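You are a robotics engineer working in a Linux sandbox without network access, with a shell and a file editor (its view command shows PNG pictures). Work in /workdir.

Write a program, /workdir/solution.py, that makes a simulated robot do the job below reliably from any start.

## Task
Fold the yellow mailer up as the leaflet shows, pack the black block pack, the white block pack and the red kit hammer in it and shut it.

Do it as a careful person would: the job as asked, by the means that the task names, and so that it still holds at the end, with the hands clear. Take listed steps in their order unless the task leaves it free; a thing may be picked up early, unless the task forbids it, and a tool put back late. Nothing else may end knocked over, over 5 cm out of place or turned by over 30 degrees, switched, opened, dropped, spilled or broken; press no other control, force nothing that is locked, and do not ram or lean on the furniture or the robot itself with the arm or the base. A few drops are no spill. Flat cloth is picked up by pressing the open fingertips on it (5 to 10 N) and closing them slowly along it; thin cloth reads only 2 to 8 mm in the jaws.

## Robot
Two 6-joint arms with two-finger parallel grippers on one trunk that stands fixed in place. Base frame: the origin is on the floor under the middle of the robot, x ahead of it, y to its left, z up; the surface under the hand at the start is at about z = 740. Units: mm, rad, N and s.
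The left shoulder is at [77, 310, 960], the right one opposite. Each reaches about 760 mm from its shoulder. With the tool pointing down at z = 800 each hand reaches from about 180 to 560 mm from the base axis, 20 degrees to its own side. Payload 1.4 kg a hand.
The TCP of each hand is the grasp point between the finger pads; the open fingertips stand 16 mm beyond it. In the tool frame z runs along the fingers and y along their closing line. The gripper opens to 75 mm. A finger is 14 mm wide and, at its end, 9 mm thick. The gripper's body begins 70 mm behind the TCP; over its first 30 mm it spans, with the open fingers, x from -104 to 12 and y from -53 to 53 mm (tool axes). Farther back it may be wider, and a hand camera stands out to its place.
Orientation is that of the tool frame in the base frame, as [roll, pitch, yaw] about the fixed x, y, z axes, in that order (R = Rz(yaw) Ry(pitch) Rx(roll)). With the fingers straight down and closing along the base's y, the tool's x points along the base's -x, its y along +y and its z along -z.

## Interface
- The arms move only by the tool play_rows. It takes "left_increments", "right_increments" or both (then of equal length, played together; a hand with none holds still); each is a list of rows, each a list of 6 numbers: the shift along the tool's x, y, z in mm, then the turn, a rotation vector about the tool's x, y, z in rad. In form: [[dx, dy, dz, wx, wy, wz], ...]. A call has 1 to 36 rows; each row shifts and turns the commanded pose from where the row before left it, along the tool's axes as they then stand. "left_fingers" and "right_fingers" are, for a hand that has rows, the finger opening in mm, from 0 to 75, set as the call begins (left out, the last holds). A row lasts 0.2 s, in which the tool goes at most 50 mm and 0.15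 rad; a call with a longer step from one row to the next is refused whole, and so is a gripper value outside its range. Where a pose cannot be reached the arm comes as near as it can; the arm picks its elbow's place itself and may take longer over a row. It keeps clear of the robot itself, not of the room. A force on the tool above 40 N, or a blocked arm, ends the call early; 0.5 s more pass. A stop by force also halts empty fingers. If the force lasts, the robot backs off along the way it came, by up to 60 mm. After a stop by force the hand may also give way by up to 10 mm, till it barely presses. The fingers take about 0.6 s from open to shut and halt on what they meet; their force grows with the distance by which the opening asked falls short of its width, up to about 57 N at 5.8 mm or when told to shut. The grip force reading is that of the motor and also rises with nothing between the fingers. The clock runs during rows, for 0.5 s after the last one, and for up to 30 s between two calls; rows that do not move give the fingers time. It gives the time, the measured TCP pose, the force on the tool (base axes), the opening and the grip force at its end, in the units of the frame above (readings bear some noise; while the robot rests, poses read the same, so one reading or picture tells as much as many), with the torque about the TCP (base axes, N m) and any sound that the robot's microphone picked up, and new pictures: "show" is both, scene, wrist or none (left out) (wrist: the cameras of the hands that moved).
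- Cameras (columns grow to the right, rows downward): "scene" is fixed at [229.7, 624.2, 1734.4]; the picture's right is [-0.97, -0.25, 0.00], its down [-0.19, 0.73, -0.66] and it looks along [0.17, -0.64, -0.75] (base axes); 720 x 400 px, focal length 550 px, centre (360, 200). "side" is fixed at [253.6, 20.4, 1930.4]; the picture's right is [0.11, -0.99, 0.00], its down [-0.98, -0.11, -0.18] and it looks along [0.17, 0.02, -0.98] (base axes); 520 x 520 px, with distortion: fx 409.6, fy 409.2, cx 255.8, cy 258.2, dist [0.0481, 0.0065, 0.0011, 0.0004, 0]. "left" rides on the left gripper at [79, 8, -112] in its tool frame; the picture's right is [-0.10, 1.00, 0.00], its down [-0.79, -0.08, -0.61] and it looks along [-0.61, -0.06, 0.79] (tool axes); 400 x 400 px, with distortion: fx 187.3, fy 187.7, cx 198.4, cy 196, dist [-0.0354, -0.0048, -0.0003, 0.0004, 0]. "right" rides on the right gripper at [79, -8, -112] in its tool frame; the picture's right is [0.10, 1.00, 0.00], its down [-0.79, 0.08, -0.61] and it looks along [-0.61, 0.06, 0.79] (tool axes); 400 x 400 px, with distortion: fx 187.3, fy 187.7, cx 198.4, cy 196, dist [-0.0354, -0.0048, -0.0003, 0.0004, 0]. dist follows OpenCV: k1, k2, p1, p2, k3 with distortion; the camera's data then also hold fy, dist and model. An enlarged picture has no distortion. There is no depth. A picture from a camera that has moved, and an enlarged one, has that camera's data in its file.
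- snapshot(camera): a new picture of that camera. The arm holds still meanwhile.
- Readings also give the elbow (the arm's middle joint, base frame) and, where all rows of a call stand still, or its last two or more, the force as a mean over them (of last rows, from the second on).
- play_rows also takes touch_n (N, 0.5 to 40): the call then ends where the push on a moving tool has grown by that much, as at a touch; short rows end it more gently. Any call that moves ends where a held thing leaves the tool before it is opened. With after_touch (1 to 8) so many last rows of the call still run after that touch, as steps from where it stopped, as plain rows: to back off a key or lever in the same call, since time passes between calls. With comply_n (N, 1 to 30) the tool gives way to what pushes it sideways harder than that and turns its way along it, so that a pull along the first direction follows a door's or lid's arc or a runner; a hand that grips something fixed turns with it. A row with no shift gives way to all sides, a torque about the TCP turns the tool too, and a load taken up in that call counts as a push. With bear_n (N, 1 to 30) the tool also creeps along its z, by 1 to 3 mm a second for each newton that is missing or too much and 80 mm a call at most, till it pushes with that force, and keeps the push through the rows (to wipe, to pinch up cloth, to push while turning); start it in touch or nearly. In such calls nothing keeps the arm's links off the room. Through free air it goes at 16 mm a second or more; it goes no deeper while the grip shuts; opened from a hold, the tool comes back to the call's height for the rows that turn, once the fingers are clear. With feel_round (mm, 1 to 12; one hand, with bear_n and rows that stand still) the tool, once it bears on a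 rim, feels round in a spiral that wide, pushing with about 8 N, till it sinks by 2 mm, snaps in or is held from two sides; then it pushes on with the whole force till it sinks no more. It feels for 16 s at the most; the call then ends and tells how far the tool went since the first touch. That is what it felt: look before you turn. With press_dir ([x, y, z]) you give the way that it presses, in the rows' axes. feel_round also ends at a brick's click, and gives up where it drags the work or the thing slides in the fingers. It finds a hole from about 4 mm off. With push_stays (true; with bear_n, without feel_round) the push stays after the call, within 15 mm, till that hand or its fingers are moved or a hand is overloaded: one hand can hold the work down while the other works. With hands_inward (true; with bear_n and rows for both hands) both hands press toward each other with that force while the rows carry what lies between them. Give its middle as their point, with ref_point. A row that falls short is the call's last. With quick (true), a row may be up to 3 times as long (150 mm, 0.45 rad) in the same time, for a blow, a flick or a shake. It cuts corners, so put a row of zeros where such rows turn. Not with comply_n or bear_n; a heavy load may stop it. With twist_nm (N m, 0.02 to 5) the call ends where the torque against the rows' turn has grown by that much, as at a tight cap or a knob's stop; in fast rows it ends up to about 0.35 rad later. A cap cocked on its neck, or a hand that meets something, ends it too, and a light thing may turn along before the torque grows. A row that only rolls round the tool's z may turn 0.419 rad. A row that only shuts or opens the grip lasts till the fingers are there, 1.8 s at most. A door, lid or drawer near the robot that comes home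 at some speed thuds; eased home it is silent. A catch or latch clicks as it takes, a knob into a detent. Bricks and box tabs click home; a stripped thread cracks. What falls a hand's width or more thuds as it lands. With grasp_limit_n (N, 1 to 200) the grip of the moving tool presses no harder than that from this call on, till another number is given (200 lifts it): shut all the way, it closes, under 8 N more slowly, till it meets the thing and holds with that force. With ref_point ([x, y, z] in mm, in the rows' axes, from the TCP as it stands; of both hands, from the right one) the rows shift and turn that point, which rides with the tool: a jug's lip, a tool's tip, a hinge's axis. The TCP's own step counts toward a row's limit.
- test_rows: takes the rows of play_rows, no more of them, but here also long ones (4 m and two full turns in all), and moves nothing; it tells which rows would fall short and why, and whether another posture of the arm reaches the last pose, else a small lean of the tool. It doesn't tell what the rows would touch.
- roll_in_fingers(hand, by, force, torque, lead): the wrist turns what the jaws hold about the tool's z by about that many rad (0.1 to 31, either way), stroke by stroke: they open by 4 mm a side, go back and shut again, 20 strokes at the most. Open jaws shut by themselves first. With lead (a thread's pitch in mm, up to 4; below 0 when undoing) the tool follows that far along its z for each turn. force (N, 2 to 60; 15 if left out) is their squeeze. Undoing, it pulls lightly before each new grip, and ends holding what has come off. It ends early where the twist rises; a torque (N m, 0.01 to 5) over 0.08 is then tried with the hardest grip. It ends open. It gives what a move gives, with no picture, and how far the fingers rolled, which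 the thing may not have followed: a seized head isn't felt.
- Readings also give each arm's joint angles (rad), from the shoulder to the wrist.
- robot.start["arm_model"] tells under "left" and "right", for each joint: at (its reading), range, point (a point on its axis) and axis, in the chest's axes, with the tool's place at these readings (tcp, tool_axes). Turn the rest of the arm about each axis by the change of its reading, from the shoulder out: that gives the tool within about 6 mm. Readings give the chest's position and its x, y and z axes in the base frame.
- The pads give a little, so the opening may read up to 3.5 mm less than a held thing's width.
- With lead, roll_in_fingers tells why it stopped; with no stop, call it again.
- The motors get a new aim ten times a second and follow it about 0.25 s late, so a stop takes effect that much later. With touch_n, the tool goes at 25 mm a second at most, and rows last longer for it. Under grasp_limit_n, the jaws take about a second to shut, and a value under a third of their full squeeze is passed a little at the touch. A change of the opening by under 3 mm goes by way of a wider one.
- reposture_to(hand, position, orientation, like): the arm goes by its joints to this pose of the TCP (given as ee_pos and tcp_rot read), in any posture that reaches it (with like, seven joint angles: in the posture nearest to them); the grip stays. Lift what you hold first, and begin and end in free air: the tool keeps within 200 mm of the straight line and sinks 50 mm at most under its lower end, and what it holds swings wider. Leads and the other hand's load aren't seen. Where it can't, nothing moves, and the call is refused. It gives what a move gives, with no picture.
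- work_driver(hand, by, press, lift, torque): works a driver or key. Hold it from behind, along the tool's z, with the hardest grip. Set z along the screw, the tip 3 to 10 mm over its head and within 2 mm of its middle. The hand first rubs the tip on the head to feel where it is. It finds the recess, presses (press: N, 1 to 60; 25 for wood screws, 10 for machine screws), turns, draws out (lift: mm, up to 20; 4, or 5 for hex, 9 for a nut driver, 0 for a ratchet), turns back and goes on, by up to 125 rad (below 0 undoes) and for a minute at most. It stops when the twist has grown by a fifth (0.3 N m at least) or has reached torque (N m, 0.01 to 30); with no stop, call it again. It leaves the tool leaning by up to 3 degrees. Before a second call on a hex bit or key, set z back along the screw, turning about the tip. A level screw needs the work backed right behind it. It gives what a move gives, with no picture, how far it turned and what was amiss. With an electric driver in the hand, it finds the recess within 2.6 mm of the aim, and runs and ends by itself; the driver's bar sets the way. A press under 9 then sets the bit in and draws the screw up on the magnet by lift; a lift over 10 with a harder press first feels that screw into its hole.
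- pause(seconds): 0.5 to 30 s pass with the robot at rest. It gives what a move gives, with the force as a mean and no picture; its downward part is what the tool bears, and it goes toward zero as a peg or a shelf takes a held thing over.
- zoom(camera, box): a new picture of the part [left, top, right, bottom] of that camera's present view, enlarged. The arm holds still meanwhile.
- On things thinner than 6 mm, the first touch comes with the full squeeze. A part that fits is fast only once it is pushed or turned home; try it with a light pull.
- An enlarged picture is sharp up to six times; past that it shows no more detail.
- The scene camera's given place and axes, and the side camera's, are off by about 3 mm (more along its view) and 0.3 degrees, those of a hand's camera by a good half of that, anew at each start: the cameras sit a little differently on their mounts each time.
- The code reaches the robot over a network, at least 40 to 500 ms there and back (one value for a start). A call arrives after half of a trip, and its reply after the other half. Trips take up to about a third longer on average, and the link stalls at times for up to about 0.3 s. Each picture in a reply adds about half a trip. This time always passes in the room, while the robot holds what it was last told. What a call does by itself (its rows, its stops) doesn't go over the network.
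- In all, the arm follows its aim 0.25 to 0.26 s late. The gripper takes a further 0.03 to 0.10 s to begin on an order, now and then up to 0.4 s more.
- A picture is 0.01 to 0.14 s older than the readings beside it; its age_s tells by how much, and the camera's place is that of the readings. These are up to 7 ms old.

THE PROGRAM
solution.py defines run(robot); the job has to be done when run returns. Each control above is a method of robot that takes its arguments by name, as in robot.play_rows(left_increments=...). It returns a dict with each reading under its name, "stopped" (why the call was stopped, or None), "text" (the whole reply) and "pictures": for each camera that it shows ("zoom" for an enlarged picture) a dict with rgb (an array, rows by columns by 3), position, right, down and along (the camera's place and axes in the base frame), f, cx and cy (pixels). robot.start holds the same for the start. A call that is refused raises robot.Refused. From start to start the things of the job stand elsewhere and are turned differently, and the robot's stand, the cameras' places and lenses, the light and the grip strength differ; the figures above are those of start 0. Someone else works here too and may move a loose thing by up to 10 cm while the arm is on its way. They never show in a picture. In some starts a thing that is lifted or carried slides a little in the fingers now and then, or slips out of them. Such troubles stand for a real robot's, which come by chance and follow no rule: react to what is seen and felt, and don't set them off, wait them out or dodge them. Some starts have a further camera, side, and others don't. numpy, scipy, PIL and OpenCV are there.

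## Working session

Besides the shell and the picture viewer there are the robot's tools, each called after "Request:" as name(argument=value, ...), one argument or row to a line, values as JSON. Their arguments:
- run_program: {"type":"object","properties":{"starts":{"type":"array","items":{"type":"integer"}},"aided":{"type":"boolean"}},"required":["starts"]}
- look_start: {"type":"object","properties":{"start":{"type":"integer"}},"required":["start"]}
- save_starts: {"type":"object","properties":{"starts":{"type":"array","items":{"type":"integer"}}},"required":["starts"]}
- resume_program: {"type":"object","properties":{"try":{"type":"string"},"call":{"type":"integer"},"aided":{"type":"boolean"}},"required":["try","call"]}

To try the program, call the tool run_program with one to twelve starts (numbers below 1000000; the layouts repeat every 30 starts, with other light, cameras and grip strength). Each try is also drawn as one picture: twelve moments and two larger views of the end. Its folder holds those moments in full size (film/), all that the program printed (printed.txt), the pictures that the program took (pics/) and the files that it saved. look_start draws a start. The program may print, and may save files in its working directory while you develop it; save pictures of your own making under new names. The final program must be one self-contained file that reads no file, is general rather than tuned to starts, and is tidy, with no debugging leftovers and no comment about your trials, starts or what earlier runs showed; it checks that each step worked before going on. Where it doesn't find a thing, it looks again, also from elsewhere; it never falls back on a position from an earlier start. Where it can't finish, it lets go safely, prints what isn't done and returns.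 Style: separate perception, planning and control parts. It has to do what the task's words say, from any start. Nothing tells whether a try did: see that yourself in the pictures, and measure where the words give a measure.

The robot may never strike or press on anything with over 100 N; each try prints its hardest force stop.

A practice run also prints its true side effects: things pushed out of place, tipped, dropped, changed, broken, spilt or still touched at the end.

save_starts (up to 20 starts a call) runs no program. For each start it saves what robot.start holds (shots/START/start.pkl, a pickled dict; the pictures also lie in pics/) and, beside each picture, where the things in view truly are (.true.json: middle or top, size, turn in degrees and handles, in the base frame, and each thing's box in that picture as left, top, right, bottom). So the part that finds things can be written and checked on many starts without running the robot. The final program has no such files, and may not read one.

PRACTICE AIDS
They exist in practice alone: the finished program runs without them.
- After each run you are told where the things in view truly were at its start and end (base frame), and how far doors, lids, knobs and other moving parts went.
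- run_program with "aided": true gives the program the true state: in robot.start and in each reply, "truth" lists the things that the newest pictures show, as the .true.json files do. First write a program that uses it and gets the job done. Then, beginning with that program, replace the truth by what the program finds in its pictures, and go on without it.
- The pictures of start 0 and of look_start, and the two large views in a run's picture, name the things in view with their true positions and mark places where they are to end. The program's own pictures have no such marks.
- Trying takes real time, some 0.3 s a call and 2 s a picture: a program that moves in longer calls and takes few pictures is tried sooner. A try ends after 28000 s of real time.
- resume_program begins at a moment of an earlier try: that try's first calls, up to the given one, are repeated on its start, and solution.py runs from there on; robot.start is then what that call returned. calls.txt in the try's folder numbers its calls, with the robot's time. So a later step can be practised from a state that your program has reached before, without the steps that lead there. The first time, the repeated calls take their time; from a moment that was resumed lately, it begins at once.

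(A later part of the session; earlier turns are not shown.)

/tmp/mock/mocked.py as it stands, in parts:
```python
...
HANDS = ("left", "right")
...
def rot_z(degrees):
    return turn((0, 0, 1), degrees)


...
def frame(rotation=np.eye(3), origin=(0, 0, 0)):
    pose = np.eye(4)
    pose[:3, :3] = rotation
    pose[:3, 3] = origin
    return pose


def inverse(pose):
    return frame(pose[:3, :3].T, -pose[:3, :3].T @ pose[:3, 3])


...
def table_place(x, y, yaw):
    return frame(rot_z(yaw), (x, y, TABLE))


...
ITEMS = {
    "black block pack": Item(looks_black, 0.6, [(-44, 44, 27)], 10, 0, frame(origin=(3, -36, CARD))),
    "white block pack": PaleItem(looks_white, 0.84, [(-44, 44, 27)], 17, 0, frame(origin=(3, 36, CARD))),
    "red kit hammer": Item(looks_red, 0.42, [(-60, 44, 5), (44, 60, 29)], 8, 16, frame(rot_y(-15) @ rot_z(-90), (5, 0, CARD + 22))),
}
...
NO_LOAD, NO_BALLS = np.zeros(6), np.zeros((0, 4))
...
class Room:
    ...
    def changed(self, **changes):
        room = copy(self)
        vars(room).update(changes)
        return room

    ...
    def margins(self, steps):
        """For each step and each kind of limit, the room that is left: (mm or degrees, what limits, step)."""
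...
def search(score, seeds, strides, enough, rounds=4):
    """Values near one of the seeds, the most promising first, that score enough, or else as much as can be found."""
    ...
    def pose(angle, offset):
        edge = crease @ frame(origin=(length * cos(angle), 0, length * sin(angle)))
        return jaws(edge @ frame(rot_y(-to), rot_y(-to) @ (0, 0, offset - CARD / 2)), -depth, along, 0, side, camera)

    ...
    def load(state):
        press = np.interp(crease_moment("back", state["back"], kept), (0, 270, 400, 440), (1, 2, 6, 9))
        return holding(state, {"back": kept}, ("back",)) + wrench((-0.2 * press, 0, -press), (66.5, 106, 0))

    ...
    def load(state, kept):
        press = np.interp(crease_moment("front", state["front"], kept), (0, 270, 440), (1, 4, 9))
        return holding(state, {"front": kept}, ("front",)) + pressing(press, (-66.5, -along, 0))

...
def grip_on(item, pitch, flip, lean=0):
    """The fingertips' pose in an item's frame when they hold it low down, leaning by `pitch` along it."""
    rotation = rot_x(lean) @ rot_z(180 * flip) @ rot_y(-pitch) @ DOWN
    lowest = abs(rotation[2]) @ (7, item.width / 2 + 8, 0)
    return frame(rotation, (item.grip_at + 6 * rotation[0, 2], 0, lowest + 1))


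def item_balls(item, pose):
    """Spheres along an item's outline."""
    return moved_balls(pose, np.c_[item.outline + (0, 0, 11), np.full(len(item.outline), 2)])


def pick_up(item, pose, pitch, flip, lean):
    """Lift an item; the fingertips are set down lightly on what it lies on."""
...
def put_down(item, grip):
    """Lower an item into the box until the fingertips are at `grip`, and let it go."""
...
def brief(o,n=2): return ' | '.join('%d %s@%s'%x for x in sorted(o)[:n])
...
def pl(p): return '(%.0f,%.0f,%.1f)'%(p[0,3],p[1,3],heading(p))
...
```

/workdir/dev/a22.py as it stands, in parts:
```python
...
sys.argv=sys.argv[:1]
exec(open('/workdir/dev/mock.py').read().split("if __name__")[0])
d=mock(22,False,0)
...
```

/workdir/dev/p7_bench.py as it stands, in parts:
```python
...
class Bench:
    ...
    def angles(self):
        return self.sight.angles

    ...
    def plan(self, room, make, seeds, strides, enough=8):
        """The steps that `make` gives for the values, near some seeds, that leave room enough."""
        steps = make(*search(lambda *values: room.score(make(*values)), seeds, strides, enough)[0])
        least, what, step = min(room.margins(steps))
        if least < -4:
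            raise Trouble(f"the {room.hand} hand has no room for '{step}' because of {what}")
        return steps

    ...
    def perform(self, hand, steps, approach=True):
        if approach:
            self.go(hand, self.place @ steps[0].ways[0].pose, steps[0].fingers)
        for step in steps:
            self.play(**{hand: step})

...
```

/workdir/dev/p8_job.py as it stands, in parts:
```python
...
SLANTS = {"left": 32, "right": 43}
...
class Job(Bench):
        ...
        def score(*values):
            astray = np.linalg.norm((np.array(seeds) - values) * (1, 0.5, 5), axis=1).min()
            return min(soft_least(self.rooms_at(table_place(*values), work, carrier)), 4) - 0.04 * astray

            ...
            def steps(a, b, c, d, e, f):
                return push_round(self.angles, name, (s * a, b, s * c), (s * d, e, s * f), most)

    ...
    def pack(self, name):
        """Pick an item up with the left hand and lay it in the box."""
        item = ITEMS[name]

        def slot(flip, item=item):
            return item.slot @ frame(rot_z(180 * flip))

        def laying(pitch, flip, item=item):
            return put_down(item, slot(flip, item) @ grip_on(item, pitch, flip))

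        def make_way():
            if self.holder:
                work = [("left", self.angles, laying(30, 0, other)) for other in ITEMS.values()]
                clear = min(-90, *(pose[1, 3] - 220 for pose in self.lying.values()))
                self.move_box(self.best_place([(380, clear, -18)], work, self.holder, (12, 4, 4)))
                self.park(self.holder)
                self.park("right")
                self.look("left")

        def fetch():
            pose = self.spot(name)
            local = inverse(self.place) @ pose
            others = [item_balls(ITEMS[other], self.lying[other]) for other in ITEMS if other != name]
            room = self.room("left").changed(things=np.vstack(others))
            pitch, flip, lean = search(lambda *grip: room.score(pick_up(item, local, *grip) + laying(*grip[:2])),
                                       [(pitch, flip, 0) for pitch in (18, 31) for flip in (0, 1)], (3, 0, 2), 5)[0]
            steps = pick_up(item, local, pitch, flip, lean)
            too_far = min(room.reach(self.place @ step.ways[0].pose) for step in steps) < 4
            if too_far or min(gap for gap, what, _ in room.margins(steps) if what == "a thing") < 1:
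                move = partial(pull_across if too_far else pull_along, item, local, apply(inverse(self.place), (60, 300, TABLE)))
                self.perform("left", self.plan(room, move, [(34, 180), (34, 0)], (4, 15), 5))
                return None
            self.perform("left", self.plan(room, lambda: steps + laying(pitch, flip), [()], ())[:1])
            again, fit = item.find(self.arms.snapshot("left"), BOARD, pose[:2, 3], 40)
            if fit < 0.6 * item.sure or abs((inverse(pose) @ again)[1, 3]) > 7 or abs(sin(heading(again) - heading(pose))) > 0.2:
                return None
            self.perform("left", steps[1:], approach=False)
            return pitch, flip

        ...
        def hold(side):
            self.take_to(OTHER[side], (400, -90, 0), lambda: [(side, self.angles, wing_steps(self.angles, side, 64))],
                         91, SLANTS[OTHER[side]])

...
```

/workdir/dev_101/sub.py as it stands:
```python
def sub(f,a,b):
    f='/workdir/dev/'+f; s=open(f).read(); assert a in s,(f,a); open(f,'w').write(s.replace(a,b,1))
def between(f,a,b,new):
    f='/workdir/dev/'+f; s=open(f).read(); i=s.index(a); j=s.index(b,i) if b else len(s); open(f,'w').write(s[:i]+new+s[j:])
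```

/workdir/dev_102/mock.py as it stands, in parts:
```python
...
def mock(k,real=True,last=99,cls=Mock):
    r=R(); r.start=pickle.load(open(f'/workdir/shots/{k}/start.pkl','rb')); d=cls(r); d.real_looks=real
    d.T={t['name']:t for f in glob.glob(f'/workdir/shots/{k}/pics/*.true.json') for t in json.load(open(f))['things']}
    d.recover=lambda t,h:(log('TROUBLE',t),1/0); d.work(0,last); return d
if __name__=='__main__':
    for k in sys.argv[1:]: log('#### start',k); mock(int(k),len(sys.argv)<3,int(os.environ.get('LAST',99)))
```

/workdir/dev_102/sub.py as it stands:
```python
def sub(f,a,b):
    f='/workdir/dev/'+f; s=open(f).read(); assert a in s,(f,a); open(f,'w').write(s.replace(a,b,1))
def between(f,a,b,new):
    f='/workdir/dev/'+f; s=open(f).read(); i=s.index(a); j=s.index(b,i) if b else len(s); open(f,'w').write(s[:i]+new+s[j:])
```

```bash
cd /workdir/dev; python3 - <<'E'
import glob,json
for k in sorted(map(int,[p.split('/')[-1] for p in glob.glob('/workdir/shots/*')])):
    T={t['name']:t for f in glob.glob(f'/workdir/shots/{k}/pics/*.true.json') for t in json.load(open(f))['things']}
    g=lambda n:'(%d,%d,%d)'%(*T[n]['centre'][:2],T[n]['yaw']) if n in T else '-'
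    print(k,k%30,'M',g('yellow mailer'),'b',g('black block pack'),'w',g('white block pack'),'h',g('red kit hammer'))
E
cd ../runs; grep -h -A1 "== 8 " 10[01]_*/log.txt | grep place
```

```text
0 0 M (382,-214,-98) b (414,159,-121) w (490,122,-118) h (605,65,-26)
1 1 M (374,-225,-93) b (582,260,118) w (511,214,121) h (403,144,-147)
2 2 M (423,-228,-72) b (368,215,-108) w (450,195,-105) h (575,166,-13)
3 3 M (330,-202,-95) b (358,154,-68) w (433,193,-64) h (547,252,27)
4 4 M (431,-262,-69) b (639,212,103) w (558,186,106) h (436,147,-162)
5 5 M (451,-257,-115) b (628,91,88) w (543,87,91) h (415,81,-177)
6 6 M (372,-120,-99) b (572,366,179) w (577,281,-178) h (586,153,-86)
7 7 M (404,-243,-72) b (417,65,-78) w (498,90,-74) h (620,128,17)
8 8 M (317,-217,-80) b (452,41,-14) w (465,124,-11) h (485,251,81)
9 9 M (363,-97,-62) b (292,278,-103) w (376,266,-100) h (502,247,-8)
10 10 M (441,-199,-96) b (379,136,-94) w (463,138,-90) h (591,141,1)
11 11 M (396,-294,-98) b (385,68,-93) w (470,71,-89) h (598,76,2)
12 12 M (404,-240,-128) b (491,372,-167) w (518,292,-163) h (558,170,-72)
13 13 M (380,-107,-61) b (530,251,83) w (445,253,87) h (317,256,178)
14 14 M (405,-179,-104) b (580,197,95) w (496,182,98) h (370,160,-170)
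15 15 M (398,-217,-125) b (372,189,-102) w (456,179,-99) h (583,163,-7)
16 16 M (385,-174,-106) b (544,378,158) w (520,296,161) h (482,174,-107)
17 17 M (353,-228,-80) b (583,320,162) w (565,237,166) h (537,112,-103)
18 18 M (353,-218,-126) b (300,228,-104) w (384,215,-101) h (510,194,-9)
19 19 M (343,-207,-74) b (531,364,160) w (509,282,163) h (476,158,-105)
22 22 M (369,-348,-89) b (575,200,174) w (574,115,178) h (572,-13,-91)
24 24 M (346,-283,-85) b (366,118,-108) w (449,98,-105) h (574,69,-13)
25 25 M (421,-277,-81) b (618,281,-173) w (636,198,-170) h (662,73,-78)
29 29 M (301,-283,-70) b (314,99,-94) w (399,100,-91) h (527,103,1)
30 0 M (382,-214,-98) b (414,159,-121) w (490,122,-118) h (605,65,-26)
31 1 M (374,-225,-93) b (582,260,118) w (511,214,121) h (403,144,-147)
32 2 M (423,-228,-72) b (368,215,-108) w (450,195,-105) h (575,166,-13)
33 3 M (330,-202,-95) b (358,154,-68) w (433,193,-64) h (547,252,27)
34 4 M (431,-261,-69) b (639,212,103) w (558,186,106) h (436,147,-162)
35 5 M (451,-257,-115) b (628,91,88) w (543,87,91) h (415,81,-177)
36 6 M (372,-120,-99) b (572,366,179) w (577,281,-178) h (586,154,-86)
37 7 M (404,-243,-72) b (417,65,-78) w (498,90,-74) h (620,128,17)
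38 8 M (317,-217,-80) b (452,41,-14) w (465,124,-11) h (485,251,81)
39 9 M (363,-97,-62) b (292,278,-103) w (376,266,-100) h (502,247,-8)
40 10 M (441,-199,-96) b (379,136,-94) w (463,138,-90) h (591,141,1)
41 11 M (396,-294,-98) b (385,68,-93) w (470,71,-89) h (598,76,2)
42 12 M (404,-239,-128) b (491,373,-167) w (518,292,-163) h (558,171,-72)
43 13 M (380,-107,-60) b (530,251,84) w (445,253,87) h (317,256,179)
44 14 M (406,-179,-104) b (580,197,95) w (496,182,98) h (370,161,-170)
45 15 M (398,-217,-125) b (372,190,-102) w (456,179,-99) h (583,163,-7)
46 16 M (385,-174,-106) b (544,378,158) w (520,296,162) h (482,174,-107)
47 17 M (353,-228,-80) b (583,320,162) w (565,237,166) h (537,112,-103)
48 18 M (353,-218,-126) b (300,228,-104) w (384,215,-101) h (510,194,-9)
49 19 M (343,-207,-74) b (531,364,160) w (509,282,163) h (476,158,-105)
  place (380,-142,-18.0) slide 55  2.1s
  place (380,-90,-18.0) slide 55  0.8s
  place (350,-168,-26.0) slide 18  2.8s
  place (332,-223,-34.0) slide 42 -15 reach@away | -15 reach@over 1.9s
  place (380,-90,-18.0) slide 39  0.9s
  place (380,-90,-18.0) slide 55  1.0s
  place (380,-90,-18.0) slide 55  1.5s
  place (380,-90,-18.0) slide 49  1.3s
  place (380,-90,-18.0) slide 53  1.5s
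  place (380,-90,-18.0) slide 51  1.1s
  place (380,-90,-18.0) slide 55  1.0s
  place (380,-90,-18.0) slide 39  1.5s
  place (380,-90,-18.0) slide 56  1.3s
```

```bash
cd /workdir/dev; cat > b22.py <<'E'
import sys
sys.argv=sys.argv[:1]
exec(open('/workdir/dev/mock.py').read().split("if __name__")[0])
d=mock(22,False,0); d.verbose=2
lk={f"{s} {e} ear":90 for s in HANDS for e in ('front','back')}
for s in HANDS: lk.update({f"{s} outer":90,f"{s} top":84,f"{s} inner":96})
d.sight.angles.update({'back':90,'front':90,**lk}); d.sight.locked=set(lk)
def slot(flip,item): return item.slot@frame(rot_z(180*flip))
def laying(pitch,flip,item): return put_down(item,slot(flip,item)@grip_on(item,pitch,flip))
def show(p):
    d.sight.place=p; out=[]
    for k,(name,item) in enumerate(ITEMS.items()):
        local=inverse(p)@d.lying[name]
        others=[item_balls(ITEMS[o],d.lying[o]) for o in list(ITEMS)[k+1:]] or [NO_BALLS]
        room=d.room('left').changed(things=np.vstack(others))
        g=search(lambda *grip: room.score(pick_up(item,local,*grip)+laying(*grip[:2],item)),[(pitch,flip,0) for pitch in (18,31) for flip in (0,1)],(3,0,2),5)[0]
        out.append('%s %s pick %s lay %s'%(name[0],np.round(g),brief(room.margins(pick_up(item,local,*g)),1),brief(room.margins(laying(*g[:2],item)),1)))
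    print(pl(p),' ;; '.join(out),flush=True)
for p in [(332,-217,-34),(338,-225,-30),(340,-190,-30),(350,-170,-26),(360,-150,-22),(380,-121,-18),(340,-150,-26),(380,-180,-18)]:
    show(table_place(*p))
E
OMP_NUM_THREADS=1 python3 b22.py
```

```text
== 0 finding the mailer call 0 t0 cpu0
   REACH r 1 2
   REACH r 2 2
start (369,-348,1.0) 210.0 735.0
== end call 2 t4 cpu0
(332,-217,-34.0) b [32.  1.  0.] pick 9 a thing@down lay -3 the robot@down ;; w [34.  1.  0.] pick 18 a thing@down lay 5 left inner@open ;; r [41.  0.  8.] pick 12 clutter@close lay 6 left outer@down
(338,-225,-30.0) b [37.  1.  0.] pick 9 a thing@down lay -3 the robot@down ;; w [34.  1.  0.] pick 18 a thing@down lay 5 left inner@open ;; r [41.  0.  8.] pick 12 clutter@close lay 6 left outer@down
(340,-190,-30.0) b [30.  1.  0.] pick 9 a thing@down lay 3 the robot@away ;; w [34.  1.  0.] pick 18 a thing@down lay 5 left inner@open ;; r [41.  0.  8.] pick 12 clutter@close lay 6 left outer@down
(350,-170,-26.0) b [32.  1.  0.] pick 9 a thing@down lay 5 right inner@open ;; w [34.  1.  0.] pick 18 a thing@down lay 5 left inner@open ;; r [41.  0.  8.] pick 12 clutter@close lay 6 left outer@down
(360,-150,-22.0) b [34.  1.  0.] pick 9 a thing@down lay 5 right inner@open ;; w [34.  1.  0.] pick 18 a thing@down lay 5 left inner@open ;; r [41.  0.  8.] pick 12 clutter@close lay 6 left outer@down
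(380,-121,-18.0) b [34.  1.  0.] pick 9 a thing@down lay 5 right inner@open ;; w [34.  1.  0.] pick 18 a thing@down lay 5 left inner@open ;; r [41.  0.  8.] pick 12 clutter@close lay 6 left outer@down
(340,-150,-26.0) b [29.  1.  0.] pick 10 a thing@down lay 3 the robot@down ;; w [34.  1.  0.] pick 18 a thing@down lay 5 left inner@open ;; r [41.  0.  8.] pick 12 clutter@close lay 6 left outer@down
(380,-180,-18.0) b [38.  1.  0.] pick 9 a thing@down lay 5 right inner@open ;; w [34.  1.  0.] pick 18 a thing@down lay 5 left inner@open ;; r [41.  0.  8.] pick 12 clutter@close lay 6 left outer@down
```

```bash
cd /workdir/dev; python3 - <<'E'
import sys; sys.path.insert(0,'/workdir/dev')
from sub import *
f='p8_job.py'
sub(f,'''clear = min(-90, *(pose[1, 3] - 220 for pose in self.lying.values()))''','''clear = np.clip(min(self.lying[other][1, 3] for other in waiting) - 220, -175, -90)''')
sub(f,'''        item = ITEMS[name]

        def slot(''','''        item, waiting = ITEMS[name], list(ITEMS)[list(ITEMS).index(name):]

        def slot(''')
sub(f,'''            self.perform("left", self.plan(room, lambda: steps + laying(pitch, flip), [()], ())[:1])
''','''            if min(room.margins(steps + laying(pitch, flip)))[0] < -4:
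                self.hold("right", 91, SLANTS["right"])
                return None
            self.perform("left", steps[:1])
''')
E
sed -n '/def pack/,/def fold_lid/p' p8_job.py
```

```text
    def pack(self, name):
        """Pick an item up with the left hand and lay it in the box."""
        item, waiting = ITEMS[name], list(ITEMS)[list(ITEMS).index(name):]

        def slot(flip, item=item):
            return item.slot @ frame(rot_z(180 * flip))

        def laying(pitch, flip, item=item):
            return put_down(item, slot(flip, item) @ grip_on(item, pitch, flip))

        def make_way():
            if self.holder:
                work = [("left", self.angles, laying(30, 0, other)) for other in ITEMS.values()]
                clear = np.clip(min(self.lying[other][1, 3] for other in waiting) - 220, -175, -90)
                self.move_box(self.best_place([(380, clear, -18)], work, self.holder, (12, 4, 4)))
                self.park(self.holder)
                self.park("right")
                self.look("left")

        def fetch():
            pose = self.spot(name)
            local = inverse(self.place) @ pose
            others = [item_balls(ITEMS[other], self.lying[other]) for other in ITEMS if other != name]
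            room = self.room("left").changed(things=np.vstack(others))
            pitch, flip, lean = search(lambda *grip: room.score(pick_up(item, local, *grip) + laying(*grip[:2])),
                                       [(pitch, flip, 0) for pitch in (18, 31) for flip in (0, 1)], (3, 0, 2), 5)[0]
            steps = pick_up(item, local, pitch, flip, lean)
            too_far = min(room.reach(self.place @ step.ways[0].pose) for step in steps) < 4
            if too_far or min(gap for gap, what, _ in room.margins(steps) if what == "a thing") < 1:
                move = partial(pull_across if too_far else pull_along, item, local, apply(inverse(self.place), (60, 300, TABLE)))
                self.perform("left", self.plan(room, move, [(34, 180), (34, 0)], (4, 15), 5))
                return None
            if min(room.margins(steps + laying(pitch, flip)))[0] < -4:
                self.hold("right", 91, SLANTS["right"])
                return None
            self.perform("left", steps[:1])
            again, fit = item.find(self.arms.snapshot("left"), BOARD, pose[:2, 3], 40)
            if fit < 0.6 * item.sure or abs((inverse(pose) @ again)[1, 3]) > 7 or abs(sin(heading(again) - heading(pose))) > 0.2:
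                return None
            self.perform("left", steps[1:], approach=False)
            return pitch, flip

        def lay(pitch, flip):
            grip = grip_on(item, pitch, flip)
            over = self.place @ laying(pitch, flip)[0].ways[0].pose
            self.go("left", over, cargo=item_balls(item, inverse(grip)))
            self.perform("left", laying(pitch, flip), approach=False)

        def transfer():
            make_way()
            grip = fetch()
            if grip:
                lay(*grip)
                self.lying[name] = self.place @ slot(grip[1])

        def packed():
            if np.linalg.norm((self.lying[name] - self.place)[:2, 3]) > 100:
                return False
            level = TABLE + item.slot[2, 3]
            pose, fit = item.find(self.view_over((*self.place[:2, 3], level)), level, self.place[:2, 3], 80)
            return fit > 0.7 * item.sure and (abs(apply(inverse(self.place) @ pose, item.outline)[:, :2]) < (68, 102)).all()

        self.achieve(packed, transfer, "left")

    def fold_lid(self):
```

```bash
cd /workdir/dev; python3 - <<'E'
import sys; sys.path.insert(0,'/workdir/dev')
from sub import *
f='p8_job.py'
sub(f,'''            if too_far or min(gap for gap, what, _ in room.margins(steps) if what == "a thing") < 1:
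''','''            hemmed_in = any(what == "a thing" and free < 1 or what == "clutter" and free < -4 for free, what, _ in room.margins(steps))
            if too_far or hemmed_in:
''')
E
export OMP_NUM_THREADS=1
(timeout 500 python3 mock.py 22 q > /tmp/m22.txt 2>&1 &);  timeout 500 python3 mock.py 38 q > /tmp/m38.txt 2>&1;  timeout 500 python3 mock.py 35 q > /tmp/m35.txt 2>&1; for k in 22 38 35; do grep -v "^ *[0-9]* [a-z]* [lr] " /tmp/m$k.txt | grep -B100 "#### start q" | head -60; done
```

```text
#### start 22
== 0 finding the mailer call 0 t0 cpu0
   REACH r 1 2
   REACH r 2 2
start (369,-348,1.0) 210.0 735.0
== 1 bringing the blank into reach call 2 t4 cpu0
  place (386,-318,26.0) slide -17 -15 reach@swing | -14 the robot@over 13.7s
  place (304,-286,10.0) slide 4 -2 table@swing | -2 table@swing 4.7s
  place (414,-254,28.0) slide 45 3 table@swing | 3 back@swing 11.1s
== 2 folding up the front wall call 34 t73 cpu35
== 3 folding up the back wall call 67 t168 cpu41
== 4 folding the right ears in call 88 t238 cpu43
  place (360,-191,-14.0) slide 4  4.1s
   REACH l 96 0
  place (400,-247,-10.0) slide 13  3.8s
== 5 folding the left ears in call 112 t319 cpu55
  place (400,-247,-10.0) slide 16  5.2s
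== 6 rolling the left wall into its slots call 136 t399 cpu130
  place (400,-247,-10.0) slide 10  4.6s
== 7 rolling the right wall into its slots call 163 t455 cpu137
  place (396,-102,-12.0) slide 17 3 left top@tip | 5 right front ear@squeeze 3.7s
  place (396,-102,-12.0) slide 22 3 left top@tip | 5 right front ear@squeeze 3.4s
== 8 packing the black block pack call 195 t519 cpu147
  place (362,-159,-19.0) slide 27  2.9s
== 9 packing the white block pack call 214 t572 cpu152
== 10 packing the red kit hammer call 226 t608 cpu154
== 11 folding the lid's wings and tuck call 238 t647 cpu157
  place (392,-26,-4.0) slide 39  1.6s
  place (392,-26,-4.0) slide 40  1.7s
  place (400,-90,0.0) slide 36  0.7s
== 12 shutting the lid call 281 t756 cpu163
== end call 314 t835 cpu164
#### start q
#### start 38
== 0 finding the mailer call 0 t0 cpu0
start (317,-217,10.0) 170.0 685.0
== 1 bringing the blank into reach call 2 t4 cpu0
  place (378,-268,32.0) slide -21 -20 the robot@over | -15 the robot@close 19.7s
  place (325,-230,10.0) slide 13 -2 table@swing | -2 table@swing 3.6s
  place (409,-227,28.0) slide 26 3 table@swing | 3 the arm's softness@span 12.8s
== 2 folding up the front wall call 34 t72 cpu42
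== 3 folding up the back wall call 67 t167 cpu47
== 4 folding the right ears in call 88 t237 cpu49
  place (400,-247,-10.0) slide 10 2 clutter@over | 5 left front ear@squeeze 4.1s
== 5 folding the left ears in call 109 t310 cpu58
  place (400,-247,-10.0) slide 16 2 clutter@over | 5 left front ear@squeeze 4.5s
== 6 rolling the left wall into its slots call 130 t384 cpu69
== 7 rolling the right wall into its slots call 154 t433 cpu72
  place (396,-118,-14.0) slide 14 3 left top@tip | 5 right front ear@squeeze 3.8s
== 8 packing the black block pack call 186 t496 cpu79
  place (362,-159,-19.0) slide 23  3.9s
== 9 packing the white block pack call 205 t548 cpu87
== 10 packing the red kit hammer call 217 t582 cpu89
== 11 folding the lid's wings and tuck call 229 t613 cpu91
  place (344,-94,-16.0) slide 5 2 reach@over | 5 right wing@push 2.1s
  place (344,-94,-16.0) slide 5 2 reach@over | 5 right wing@push 1.6s
  place (400,-138,0.0) slide 8  1.2s
  place (400,-118,0.0) slide 12  1.4s
== 12 shutting the lid call 275 t727 cpu100
== end call 308 t806 cpu102
#### start q
#### start 35
== 0 finding the mailer call 0 t0 cpu0
start (451,-257,-25.0) 245.0 790.0
== 1 bringing the blank into reach call 2 t4 cpu0
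  place (335,-255,-25.0) slide 17  1.2s
  place (402,-244,32.0) slide 2 0 clutter@swing | 2 reach@over 14.5s
  place (340,-250,16.0) slide 10 -2 table@swing | -2 table@swing 1.9s
  place (406,-212,34.0) slide 18 3 table@swing | 3 the arm's softness@span 18.6s
== 2 folding up the front wall call 39 t86 cpu40
== 3 folding up the back wall call 72 t181 cpu45
== 4 folding the right ears in call 93 t251 cpu47
  place (400,-247,-10.0) slide 13 2 clutter@over | 5 left front ear@squeeze 2.9s
== 5 folding the left ears in call 114 t325 cpu54
  place (400,-247,-10.0) slide 16 2 clutter@over | 5 left front ear@squeeze 4.3s
== 6 rolling the left wall into its slots call 135 t398 cpu64
== 7 rolling the right wall into its slots call 159 t447 cpu66
  place (396,-118,-14.0) slide 14 3 left top@tip | 5 right front ear@squeeze 3.1s
== 8 packing the black block pack call 191 t510 cpu72
  place (380,-139,-18.0) slide 18  1.6s
PULL black block pack
== 9 packing the white block pack call 216 t579 cpu81
== 10 packing the red kit hammer call 228 t612 cpu83
== 11 folding the lid's wings and tuck call 240 t644 cpu84
  place (340,-94,-16.0) slide 5 1 reach@over | 5 right wing@push 1.9s
  place (340,-94,-16.0) slide 5 1 reach@over | 5 right wing@push 1.7s
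  place (400,-130,0.0) slide 7  1.0s
== 12 shutting the lid call 283 t752 cpu91
== end call 316 t831 cpu93
#### start q
```

```bash
cd /workdir/dev; cat p[0-9]_*.py > ../solution.py; cp ../solution.py ../final_103.py; cp -r /workdir/dev /workdir/dev_103; python3 -c "
import ast;ast.parse(open('/workdir/solution.py').read());print('ok')"; python3 -m pyflakes ../solution.py 2>/dev/null
```

```text
ok
```

Request:
run_program(
  starts=[52,59,150,151,152,153,154,156,157,159,160,161],
)

```text
start 52: the program ran to its end; ended at 1653 s after 540 calls; force stops 0; side effects: none; picture: runs/104_start52/film.png
truly, at the start (base frame, mm): yellow mailer middle [369.0, -348.0, 741.0], turned -89.0 degrees; black block pack middle [575.0, 200.0, 756.0], turned 174.0 degrees; yellow mailer inside top [373.0, -348.0, 743.0], turned -89.0 degrees; white block pack middle [574.0, 115.0, 756.0], turned 178.0 degrees; red kit hammer middle [572.0, -13.0, 756.0], turned -91.0 degrees; black two-by-six brick middle [274.0, 438.0, 746.0], turned 92.0 degrees; black two-by-six brick middle [324.0, 441.0, 746.0], turned -91.0 degrees; black two-by-four brick middle [274.0, 362.0, 746.0], turned -90.0 degrees; black two-by-four brick middle [324.0, 364.0, 746.0], turned 88.0 degrees; black two-by-four brick middle [376.0, 395.0, 746.0], turned 86.0 degrees; yellow two-by-two brick middle [373.0, 453.0, 746.0], turned 95.0 degrees; black two-by-four brick middle [370.0, 329.0, 746.0], turned -88.0 degrees; yellow mailer front wall middle [268.0, -350.0, 741.0], turned to 0.0 degrees (shut 90.0, open 0.0); yellow mailer left front ear middle [266.0, -215.0, 741.0], turned to -0.0 degrees (shut 90.0, open 0.0); white base plate middle [330.0, 579.0, 742.0],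 turned -88.0 degrees; yellow mailer left outer wall middle [366.0, -204.0, 741.0], turned to 0.0 degrees (shut 90.0, open 0.0)
truly, at the end (base frame, mm): yellow mailer middle [392.0, -96.0, 741.0], turned -90.0 degrees; black block pack middle [394.0, -132.0, 751.0], turned 180.0 degrees; yellow mailer inside top [396.0, -96.0, 743.0], turned -90.0 degrees; white block pack middle [401.0, -60.0, 751.0], turned 179.0 degrees; red kit hammer middle [396.0, -94.0, 768.0], turned -90.0 degrees; black two-by-four brick middle [324.0, 364.0, 746.0], turned 88.0 degrees; black two-by-four brick middle [274.0, 362.0, 746.0], turned -90.0 degrees; black two-by-four brick middle [370.0, 329.0, 746.0], turned -88.0 degrees; black two-by-four brick middle [376.0, 395.0, 746.0], turned 86.0 degrees; black two-by-six brick middle [324.0, 441.0, 746.0], turned -91.0 degrees; black two-by-six brick middle [274.0, 438.0, 746.0], turned 92.0 degrees; yellow two-by-two brick middle [373.0, 453.0, 746.0], turned 95.0 degrees; white base plate middle [330.0, 579.0, 742.0], turned -88.0 degrees; folded yellow t-shirt middle [370.0, -755.0, 771.0], turned -89.0 degrees; folded yellow t-shirt middle [380.0, -751.0, 750.0], turned -91.0 degrees; yellow mailer right wall top middle [391.0, -201.0, 813.0], turned to 82.3 degrees (shut 90.0, open 0.0)
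truly, parts that move: yellow mailer front wall turns from 90 (shut) to 0 (open) degrees: 0 at the start, 0 to 148.9 on the way, 89.2 at the end; yellow mailer left front ear turns from 90 (shut) to 0 (open) degrees: -0 at the start, -30.4 to 155.5 on the way, 89.6 at the end; yellow mailer left outer wall turns from 90 (shut) to 0 (open) degrees: 0 at the start, -0.1 to 90.4 on the way, 89.6 at the end; yellow mailer left wall top turns from 90 (shut) to 0 (open) degrees: 0 at the start, -0.1 to 99.3 on the way, 84.6 at the end; yellow mailer left inner wall turns from 90 (shut) to 0 (open) degrees: 0 at the start, 0 to 111.1 on the way, 94.8 at the end; yellow mailer right outer wall turns from 90 (shut) to 0 (open) degrees: 0 at the start, -0.5 to 90.3 on the way, 89.7 at the end; yellow mailer right front ear turns from 90 (shut) to 0 (open) degrees: -0 at the start, -30.4 to 142.4 on the way, 89.6 at the end; yellow mailer right wall top turns from 90 (shut) to 0 (open) degrees: 0 at the start, -0.2 to 99.4 on the way, 82.3 at the end
Done at 152 s: finding the mailer.
Done at 392 s: bringing the blank into reach.
Done at 534 s: folding up the front wall.
Done at 630 s: folding up the back wall.
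Done at 749 s: folding the right ears in.
Done at 934 s: folding the left ears in.
Done at 1037 s: rolling the left wall into its slots.
Done at 1144 s: rolling the right wall into its slots.
Done at 1230 s: packing the black block pack.
Done at 1286 s: packing the white block pack.
Done at 1341 s: packing the red kit hammer.
Done at 1524 s: folding the lid's wings and tuck.
Done at 1647 s: shutting the lid.

start 59: the program ran to its end; ended at 1576 s after 553 calls; force stops 0; side effects: none; picture: runs/104_start59/film.png
truly, at the start (base frame, mm): yellow mailer middle [301.0, -283.0, 741.0], turned -70.0 degrees; black block pack middle [314.0, 99.0, 756.0], turned -94.0 degrees; yellow mailer inside top [305.0, -281.0, 743.0], turned -70.0 degrees; white block pack middle [399.0, 100.0, 756.0], turned -91.0 degrees; red kit hammer middle [527.0, 103.0, 756.0], turned 1.0 degrees; yellow mailer back wall middle [397.0, -247.0, 741.0], turned to -0.0 degrees (shut 90.0, open 0.0); order board middle [439.0, 101.0, 744.0], turned -89.0 degrees; yellow mailer lid middle [491.0, -213.0, 741.0], turned to 0.0 degrees (shut 90.0, open 0.0); yellow mailer left back ear middle [349.0, -121.0, 741.0], turned to 0.0 degrees (shut 90.0, open 0.0); yellow mailer right back ear middle [442.0, -375.0, 741.0], turned to 0.0 degrees (shut 90.0, open 0.0); yellow mailer left outer wall middle [251.0, -148.0, 741.0], turned to 0.0 degrees (shut 90.0, open 0.0); yellow mailer left lid wing middle [449.0, -96.0, 741.0], turned to 0.0 degrees (shut 90.0, open 0.0); yellow mailer right outer wall middle [351.0, -418.0, 741.0], turned to 0.0 degrees (shut 90.0, open 0.0); yellow mailer front wall middle [206.0, -318.0, 741.0], turned to 0.0 degrees (shut 90.0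, open 0.0); yellow mailer right lid wing middle [535.0, -329.0, 741.0], turned to 0.0 degrees (shut 90.0, open 0.0); yellow mailer left wall top middle [238.0, -111.0, 741.0], turned to 0.0 degrees (shut 90.0, open 0.0)
truly, at the end (base frame, mm): yellow mailer middle [404.0, -95.0, 741.0], turned -90.0 degrees; black block pack middle [407.0, -130.0, 751.0], turned 0.0 degrees; yellow mailer inside top [408.0, -95.0, 743.0], turned -90.0 degrees; white block pack middle [409.0, -56.0, 751.0], turned 0.0 degrees; red kit hammer middle [407.0, -98.0, 768.0], turned -90.0 degrees; black two-by-four brick middle [320.0, 379.0, 746.0], turned -88.0 degrees; black two-by-four brick middle [274.0, 414.0, 746.0], turned 88.0 degrees; black two-by-four brick middle [326.0, 445.0, 746.0], turned 86.0 degrees; black two-by-four brick middle [224.0, 412.0, 746.0], turned -90.0 degrees; yellow two-by-two brick middle [323.0, 503.0, 746.0], turned 95.0 degrees; black two-by-six brick middle [274.0, 491.0, 746.0], turned -91.0 degrees; folded yellow t-shirt middle [320.0, -705.0, 771.0], turned -89.0 degrees; folded yellow t-shirt middle [330.0, -701.0, 750.0], turned -91.0 degrees; yellow mailer right wall top middle [403.0, -200.0, 813.0], turned to 80.2 degrees (shut 90.0, open 0.0); order board middle [442.0, 113.0, 744.0], turned -91.0 degrees; yellow mailer right outer wall middle [403.0, -204.0, 777.0], turned to 89.7 degrees (shut 90.0, open 0.0)
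truly, parts that move: yellow mailer back wall turns from 90 (shut) to 0 (open) degrees: -0 at the start, -0.2 to 152.3 on the way, 91.1 at the end; yellow mailer lid turns from 90 (shut) to 0 (open) degrees: 0 at the start, -23.9 to 91 on the way, 90.9 at the end; yellow mailer left back ear turns from 90 (shut) to 0 (open) degrees: 0 at the start, -44.3 to 144.7 on the way, 89.6 at the end; yellow mailer right back ear turns from 90 (shut) to 0 (open) degrees: 0 at the start, -45.6 to 143.2 on the way, 89.6 at the end; yellow mailer left outer wall turns from 90 (shut) to 0 (open) degrees: 0 at the start, 0 to 90.4 on the way, 89.7 at the end; yellow mailer left lid wing turns from 90 (shut) to 0 (open) degrees: 0 at the start, 0 to 172 on the way, 91.7 at the end; yellow mailer right outer wall turns from 90 (shut) to 0 (open) degrees: 0 at the start, 0 to 90.3 on the way, 89.7 at the end; yellow mailer front wall turns from 90 (shut) to 0 (open) degrees: 0 at the start, 0 to 148.6 on the way, 89.2 at the end
Done at 136 s: finding the mailer.
Done at 356 s: bringing the blank into reach.
Done at 490 s: folding up the front wall.
Done at 607 s: folding up the back wall.
Done at 744 s: folding the right ears in.
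Done at 874 s: folding the left ears in.
Done at 964 s: rolling the left wall into its slots.
Done at 1105 s: rolling the right wall into its slots.
Done at 1182 s: packing the black block pack.
Done at 1230 s: packing the white block pack.
Done at 1272 s: packing the red kit hammer.
Done at 1458 s: folding the lid's wings and tuck.
Done at 1570 s: shutting the lid.

start 150: the program ran to its end; ended at 1312 s after 511 calls; force stops 0; side effects: none; picture: runs/104_start150/film.png
truly, at the start (base frame, mm): yellow mailer middle [382.0, -214.0, 741.0], turned -98.0 degrees; black block pack middle [414.0, 159.0, 756.0], turned -121.0 degrees; yellow mailer inside top [386.0, -214.0, 743.0], turned -98.0 degrees; white block pack middle [490.0, 122.0, 756.0], turned -118.0 degrees; red kit hammer middle [605.0, 65.0, 756.0], turned -26.0 degrees; yellow mailer front wall middle [282.0, -200.0, 741.0], turned to 0.0 degrees (shut 90.0, open 0.0); yellow mailer right front ear middle [264.0, -333.0, 741.0], turned to -0.0 degrees (shut 90.0, open 0.0); yellow mailer right outer wall middle [362.0, -356.0, 741.0], turned to 0.0 degrees (shut 90.0, open 0.0); yellow mailer left front ear middle [302.0, -66.0, 741.0], turned to -0.0 degrees (shut 90.0, open 0.0); yellow mailer back wall middle [484.0, -228.0, 741.0], turned to -0.0 degrees (shut 90.0, open 0.0); yellow mailer left outer wall middle [403.0, -71.0, 741.0], turned to 0.0 degrees (shut 90.0, open 0.0); yellow mailer left inner wall middle [414.0, 5.0, 741.0], turned to 0.0 degrees (shut 90.0, open 0.0); yellow mailer right wall top middle [357.0, -395.0, 741.0], turned to 0.0 degrees (shut 90.0, open 0.0); yellow mailer left wall top middle [408.0, -33.0, 741.0], turned to 0.0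 degrees (shut 90.0, open 0.0); yellow mailer right back ear middle [463.0, -362.0, 741.0], turned to 0.0 degrees (shut 90.0, open 0.0); yellow mailer left back ear middle [501.0, -94.0, 741.0], turned to 0.0 degrees (shut 90.0, open 0.0)
truly, at the end (base frame, mm): yellow mailer middle [392.0, -89.0, 741.0], turned -91.0 degrees; black block pack middle [400.0, -125.0, 751.0], turned 179.0 degrees; yellow mailer inside top [396.0, -89.0, 743.0], turned -91.0 degrees; white block pack middle [392.0, -47.0, 751.0], turned 179.0 degrees; red kit hammer middle [398.0, -88.0, 768.0], turned -88.0 degrees; black two-by-four brick middle [324.0, 362.0, 746.0], turned -90.0 degrees; black two-by-six brick middle [324.0, 438.0, 746.0], turned 92.0 degrees; black two-by-six brick middle [374.0, 441.0, 746.0], turned -91.0 degrees; white base plate middle [380.0, 579.0, 742.0], turned -88.0 degrees; folded yellow t-shirt middle [420.0, -755.0, 771.0], turned -89.0 degrees; yellow mailer right wall top middle [390.0, -194.0, 813.0], turned to 81.2 degrees (shut 90.0, open 0.0); folded yellow t-shirt middle [430.0, -751.0, 750.0], turned -91.0 degrees; yellow mailer right front ear middle [353.0, -193.0, 776.0], turned to 89.6 degrees (shut 90.0, open 0.0); yellow mailer right outer wall middle [390.0, -197.0, 777.0], turned to 89.7 degrees (shut 90.0, open 0.0); yellow mailer right inner wall middle [390.0, -190.0, 779.0], turned to 98.1 degrees (shut 90.0, open 0.0); yellow mailer right lid wing middle [390.0, -184.0, 784.0], turned to 93.5 degrees (shut 90.0, open 0.0)
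truly, parts that move: yellow mailer front wall turns from 90 (shut) to 0 (open) degrees: 0 at the start, 0 to 148.3 on the way, 89.2 at the end; yellow mailer right front ear turns from 90 (shut) to 0 (open) degrees: -0 at the start, -27.8 to 135.9 on the way, 89.6 at the end; yellow mailer right outer wall turns from 90 (shut) to 0 (open) degrees: 0 at the start, -1.7 to 90.3 on the way, 89.7 at the end; yellow mailer left front ear turns from 90 (shut) to 0 (open) degrees: -0 at the start, -27.8 to 153.9 on the way, 89.6 at the end; yellow mailer back wall turns from 90 (shut) to 0 (open) degrees: -0 at the start, -0.1 to 151.7 on the way, 91.1 at the end; yellow mailer left outer wall turns from 90 (shut) to 0 (open) degrees: 0 at the start, 0 to 90.4 on the way, 89.7 at the end; yellow mailer left inner wall turns from 90 (shut) to 0 (open) degrees: 0 at the start, 0 to 110.6 on the way, 98.2 at the end; yellow mailer right wall top turns from 90 (shut) to 0 (open) degrees: 0 at the start, 0 to 98.4 on the way, 81.2 at the end
Done at 122 s: finding the mailer.
Done at 256 s: bringing the blank into reach.
Done at 386 s: folding up the front wall.
Done at 470 s: folding up the back wall.
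Done at 590 s: folding the right ears in.
Done at 713 s: folding the left ears in.
Done at 790 s: rolling the left wall into its slots.
Done at 876 s: rolling the right wall into its slots.
Done at 948 s: packing the black block pack.
Done at 993 s: packing the white block pack.
Done at 1040 s: packing the red kit hammer.
Done at 1198 s: folding the lid's wings and tuck.
Done at 1308 s: shutting the lid.

start 151: the program ran to its end; ended at 1572 s after 539 calls; force stops 0; side effects: none; picture: runs/104_start151/film.png
truly, at the start (base frame, mm): yellow mailer middle [374.0, -225.0, 741.0], turned -93.0 degrees; black block pack middle [582.0, 260.0, 756.0], turned 118.0 degrees; yellow mailer inside top [378.0, -226.0, 743.0], turned -93.0 degrees; white block pack middle [511.0, 214.0, 756.0], turned 121.0 degrees; red kit hammer middle [403.0, 144.0, 756.0], turned -147.0 degrees; yellow mailer left front ear middle [281.0, -85.0, 741.0], turned to -0.0 degrees (shut 90.0, open 0.0); order board middle [477.0, 192.0, 744.0], turned 123.0 degrees; yellow mailer front wall middle [272.0, -220.0, 741.0], turned to 0.0 degrees (shut 90.0, open 0.0); yellow mailer left outer wall middle [382.0, -82.0, 741.0], turned to 0.0 degrees (shut 90.0, open 0.0); yellow mailer left wall top middle [384.0, -43.0, 741.0], turned to 0.0 degrees (shut 90.0, open 0.0); yellow mailer left inner wall middle [386.0, -4.0, 741.0], turned to 0.0 degrees (shut 90.0, open 0.0); black two-by-four brick middle [370.0, 379.0, 746.0], turned -88.0 degrees; yellow mailer left back ear middle [482.0, -96.0, 741.0], turned to 0.0 degrees (shut 90.0, open 0.0); yellow mailer back wall middle [476.0, -231.0, 741.0], turned to -0.0 degrees (shut 90.0, open 0.0); black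 two-by-four brick middle [324.0, 414.0, 746.0], turned 88.0 degrees; yellow mailer right front ear middle [266.0, -355.0, 741.0], turned to -0.0 degrees (shut 90.0, open 0.0)
truly, at the end (base frame, mm): yellow mailer middle [397.0, -92.0, 741.0], turned -91.0 degrees; black block pack middle [397.0, -127.0, 751.0], turned 179.0 degrees; white block pack middle [402.0, -55.0, 751.0], turned 179.0 degrees; red kit hammer middle [399.0, -91.0, 768.0], turned 89.0 degrees; black two-by-four brick middle [370.0, 379.0, 746.0], turned -88.0 degrees; black two-by-four brick middle [324.0, 414.0, 746.0], turned 88.0 degrees; black two-by-four brick middle [274.0, 412.0, 746.0], turned -90.0 degrees; black two-by-four brick middle [376.0, 445.0, 746.0], turned 86.0 degrees; black two-by-six brick middle [324.0, 491.0, 746.0], turned -91.0 degrees; black two-by-six brick middle [274.0, 488.0, 746.0], turned 92.0 degrees; folded yellow t-shirt middle [370.0, -705.0, 771.0], turned -89.0 degrees; folded yellow t-shirt middle [380.0, -701.0, 750.0], turned -91.0 degrees; order board middle [477.0, 193.0, 744.0], turned 123.0 degrees; yellow mailer right wall top middle [395.0, -198.0, 813.0], turned to 86.5 degrees (shut 90.0, open 0.0); white base plate middle [330.0, 629.0, 742.0], turned -88.0 degrees; yellow mailer right front ear middle [358.0, -197.0, 776.0], turned to 89.6 degrees (shut 90.0, open 0.0)
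truly, parts that move: yellow mailer left front ear turns from 90 (shut) to 0 (open) degrees: -0 at the start, -27.8 to 159.1 on the way, 89.6 at the end; yellow mailer front wall turns from 90 (shut) to 0 (open) degrees: 0 at the start, 0 to 147.9 on the way, 89.2 at the end; yellow mailer left outer wall turns from 90 (shut) to 0 (open) degrees: 0 at the start, 0 to 90.4 on the way, 89.6 at the end; yellow mailer left wall top turns from 90 (shut) to 0 (open) degrees: 0 at the start, 0 to 99.3 on the way, 84 at the end; yellow mailer left inner wall turns from 90 (shut) to 0 (open) degrees: 0 at the start, 0 to 112.8 on the way, 95.4 at the end; yellow mailer left back ear turns from 90 (shut) to 0 (open) degrees: 0 at the start, -44.3 to 144 on the way, 89.6 at the end; yellow mailer back wall turns from 90 (shut) to 0 (open) degrees: -0 at the start, -0 to 151.9 on the way, 91.1 at the end; yellow mailer right front ear turns from 90 (shut) to 0 (open) degrees: -0 at the start, -27.8 to 138.9 on the way, 89.6 at the end
Done at 139 s: finding the mailer.
Done at 290 s: bringing the blank into reach.
Done at 481 s: folding up the front wall.
Trouble: stopped in row 25 (left hand): the held thing left the tool; the commanded pose is now the measured one
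Done at 655 s: folding up the back wall.
Done at 774 s: folding the right ears in.
Done at 905 s: folding the left ears in.
Done at 996 s: rolling the left wall into its slots.
Done at 1097 s: rolling the right wall into its slots.
Done at 1172 s: packing the black block pack.
Done at 1220 s: packing the white block pack.
Done at 1263 s: packing the red kit hammer.
Done at 1452 s: folding the lid's wings and tuck.
Done at 1567 s: shutting the lid.

start 152: the program ran to its end; ended at 1352 s after 512 calls; force stops 0; side effects: none; picture: runs/104_start152/film.png
truly, at the start (base frame, mm): yellow mailer middle [423.0, -228.0, 741.0], turned -72.0 degrees; black block pack middle [368.0, 215.0, 756.0], turned -108.0 degrees; yellow mailer inside top [427.0, -227.0, 743.0], turned -72.0 degrees; white block pack middle [450.0, 195.0, 756.0], turned -105.0 degrees; red kit hammer middle [575.0, 166.0, 756.0], turned -13.0 degrees; yellow mailer left front ear middle [286.0, -130.0, 741.0], turned to -0.0 degrees (shut 90.0, open 0.0); yellow mailer front wall middle [326.0, -259.0, 741.0], turned to 0.0 degrees (shut 90.0, open 0.0); yellow mailer left outer wall middle [379.0, -91.0, 741.0], turned to 0.0 degrees (shut 90.0, open 0.0); yellow mailer left wall top middle [368.0, -54.0, 741.0], turned to 0.0 degrees (shut 90.0, open 0.0); yellow mailer left inner wall middle [356.0, -18.0, 741.0], turned to 0.0 degrees (shut 90.0, open 0.0); yellow mailer left back ear middle [478.0, -69.0, 741.0], turned to 0.0 degrees (shut 90.0, open 0.0); order board middle [489.0, 186.0, 744.0], turned -103.0 degrees; yellow mailer back wall middle [521.0, -197.0, 741.0], turned to -0.0 degrees (shut 90.0, open 0.0); yellow mailer right front ear middle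 [368.0, -388.0, 741.0], turned to -0.0 degrees (shut 90.0, open 0.0); yellow mailer right outer wall middle [467.0, -365.0, 741.0], turned to 0.0 degrees (shut 90.0, open 0.0); yellow mailer left lid wing middle [579.0, -49.0, 741.0], turned to 0.0 degrees (shut 90.0, open 0.0)
truly, at the end (base frame, mm): yellow mailer middle [392.0, -94.0, 741.0], turned -90.0 degrees; black block pack middle [392.0, -128.0, 751.0], turned 180.0 degrees; yellow mailer inside top [396.0, -94.0, 743.0], turned -90.0 degrees; white block pack middle [399.0, -56.0, 751.0], turned 0.0 degrees; red kit hammer middle [392.0, -94.0, 768.0], turned -90.0 degrees; black two-by-four brick middle [324.0, 462.0, 746.0], turned -90.0 degrees; black two-by-four brick middle [374.0, 464.0, 746.0], turned 88.0 degrees; black two-by-four brick middle [420.0, 429.0, 746.0], turned -88.0 degrees; folded yellow t-shirt middle [420.0, -655.0, 771.0], turned -89.0 degrees; black two-by-four brick middle [426.0, 495.0, 746.0], turned 86.0 degrees; folded yellow t-shirt middle [430.0, -651.0, 750.0], turned -91.0 degrees; black two-by-six brick middle [324.0, 538.0, 746.0], turned 92.0 degrees; black two-by-six brick middle [374.0, 541.0, 746.0], turned -91.0 degrees; yellow two-by-two brick middle [423.0, 553.0, 746.0], turned 95.0 degrees; order board middle [489.0, 186.0, 744.0], turned -103.0 degrees; yellow mailer right wall top middle [391.0, -199.0, 813.0], turned to 83.3 degrees (shut 90.0, open 0.0)
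truly, parts that move: yellow mailer left front ear turns from 90 (shut) to 0 (open) degrees: -0 at the start, -28.5 to 158.5 on the way, 89.6 at the end; yellow mailer front wall turns from 90 (shut) to 0 (open) degrees: 0 at the start, 0 to 148.5 on the way, 89.2 at the end; yellow mailer left outer wall turns from 90 (shut) to 0 (open) degrees: 0 at the start, 0 to 90.4 on the way, 89.7 at the end; yellow mailer left wall top turns from 90 (shut) to 0 (open) degrees: 0 at the start, 0 to 99.3 on the way, 80.9 at the end; yellow mailer left inner wall turns from 90 (shut) to 0 (open) degrees: 0 at the start, 0 to 109.2 on the way, 98.4 at the end; yellow mailer left back ear turns from 90 (shut) to 0 (open) degrees: 0 at the start, -44.1 to 145.4 on the way, 89.6 at the end; yellow mailer back wall turns from 90 (shut) to 0 (open) degrees: -0 at the start, -0.3 to 151.6 on the way, 91.1 at the end; yellow mailer right front ear turns from 90 (shut) to 0 (open) degrees: -0 at the start, -28.5 to 139.8 on the way, 89.6 at the end
Done at 119 s: finding the mailer.
Done at 202 s: bringing the blank into reach.
Done at 334 s: folding up the front wall.
Done at 422 s: folding up the back wall.
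Done at 547 s: folding the right ears in.
Done at 668 s: folding the left ears in.
Done at 787 s: rolling the left wall into its slots.
Done at 879 s: rolling the right wall into its slots.
Done at 954 s: packing the black block pack.
Done at 1002 s: packing the white block pack.
Done at 1064 s: packing the red kit hammer.
Done at 1240 s: folding the lid's wings and tuck.
Done at 1346 s: shutting the lid.

start 153: the program ran to its end; ended at 1311 s after 517 calls; force stops 0; side effects: none; picture: runs/104_start153/film.png
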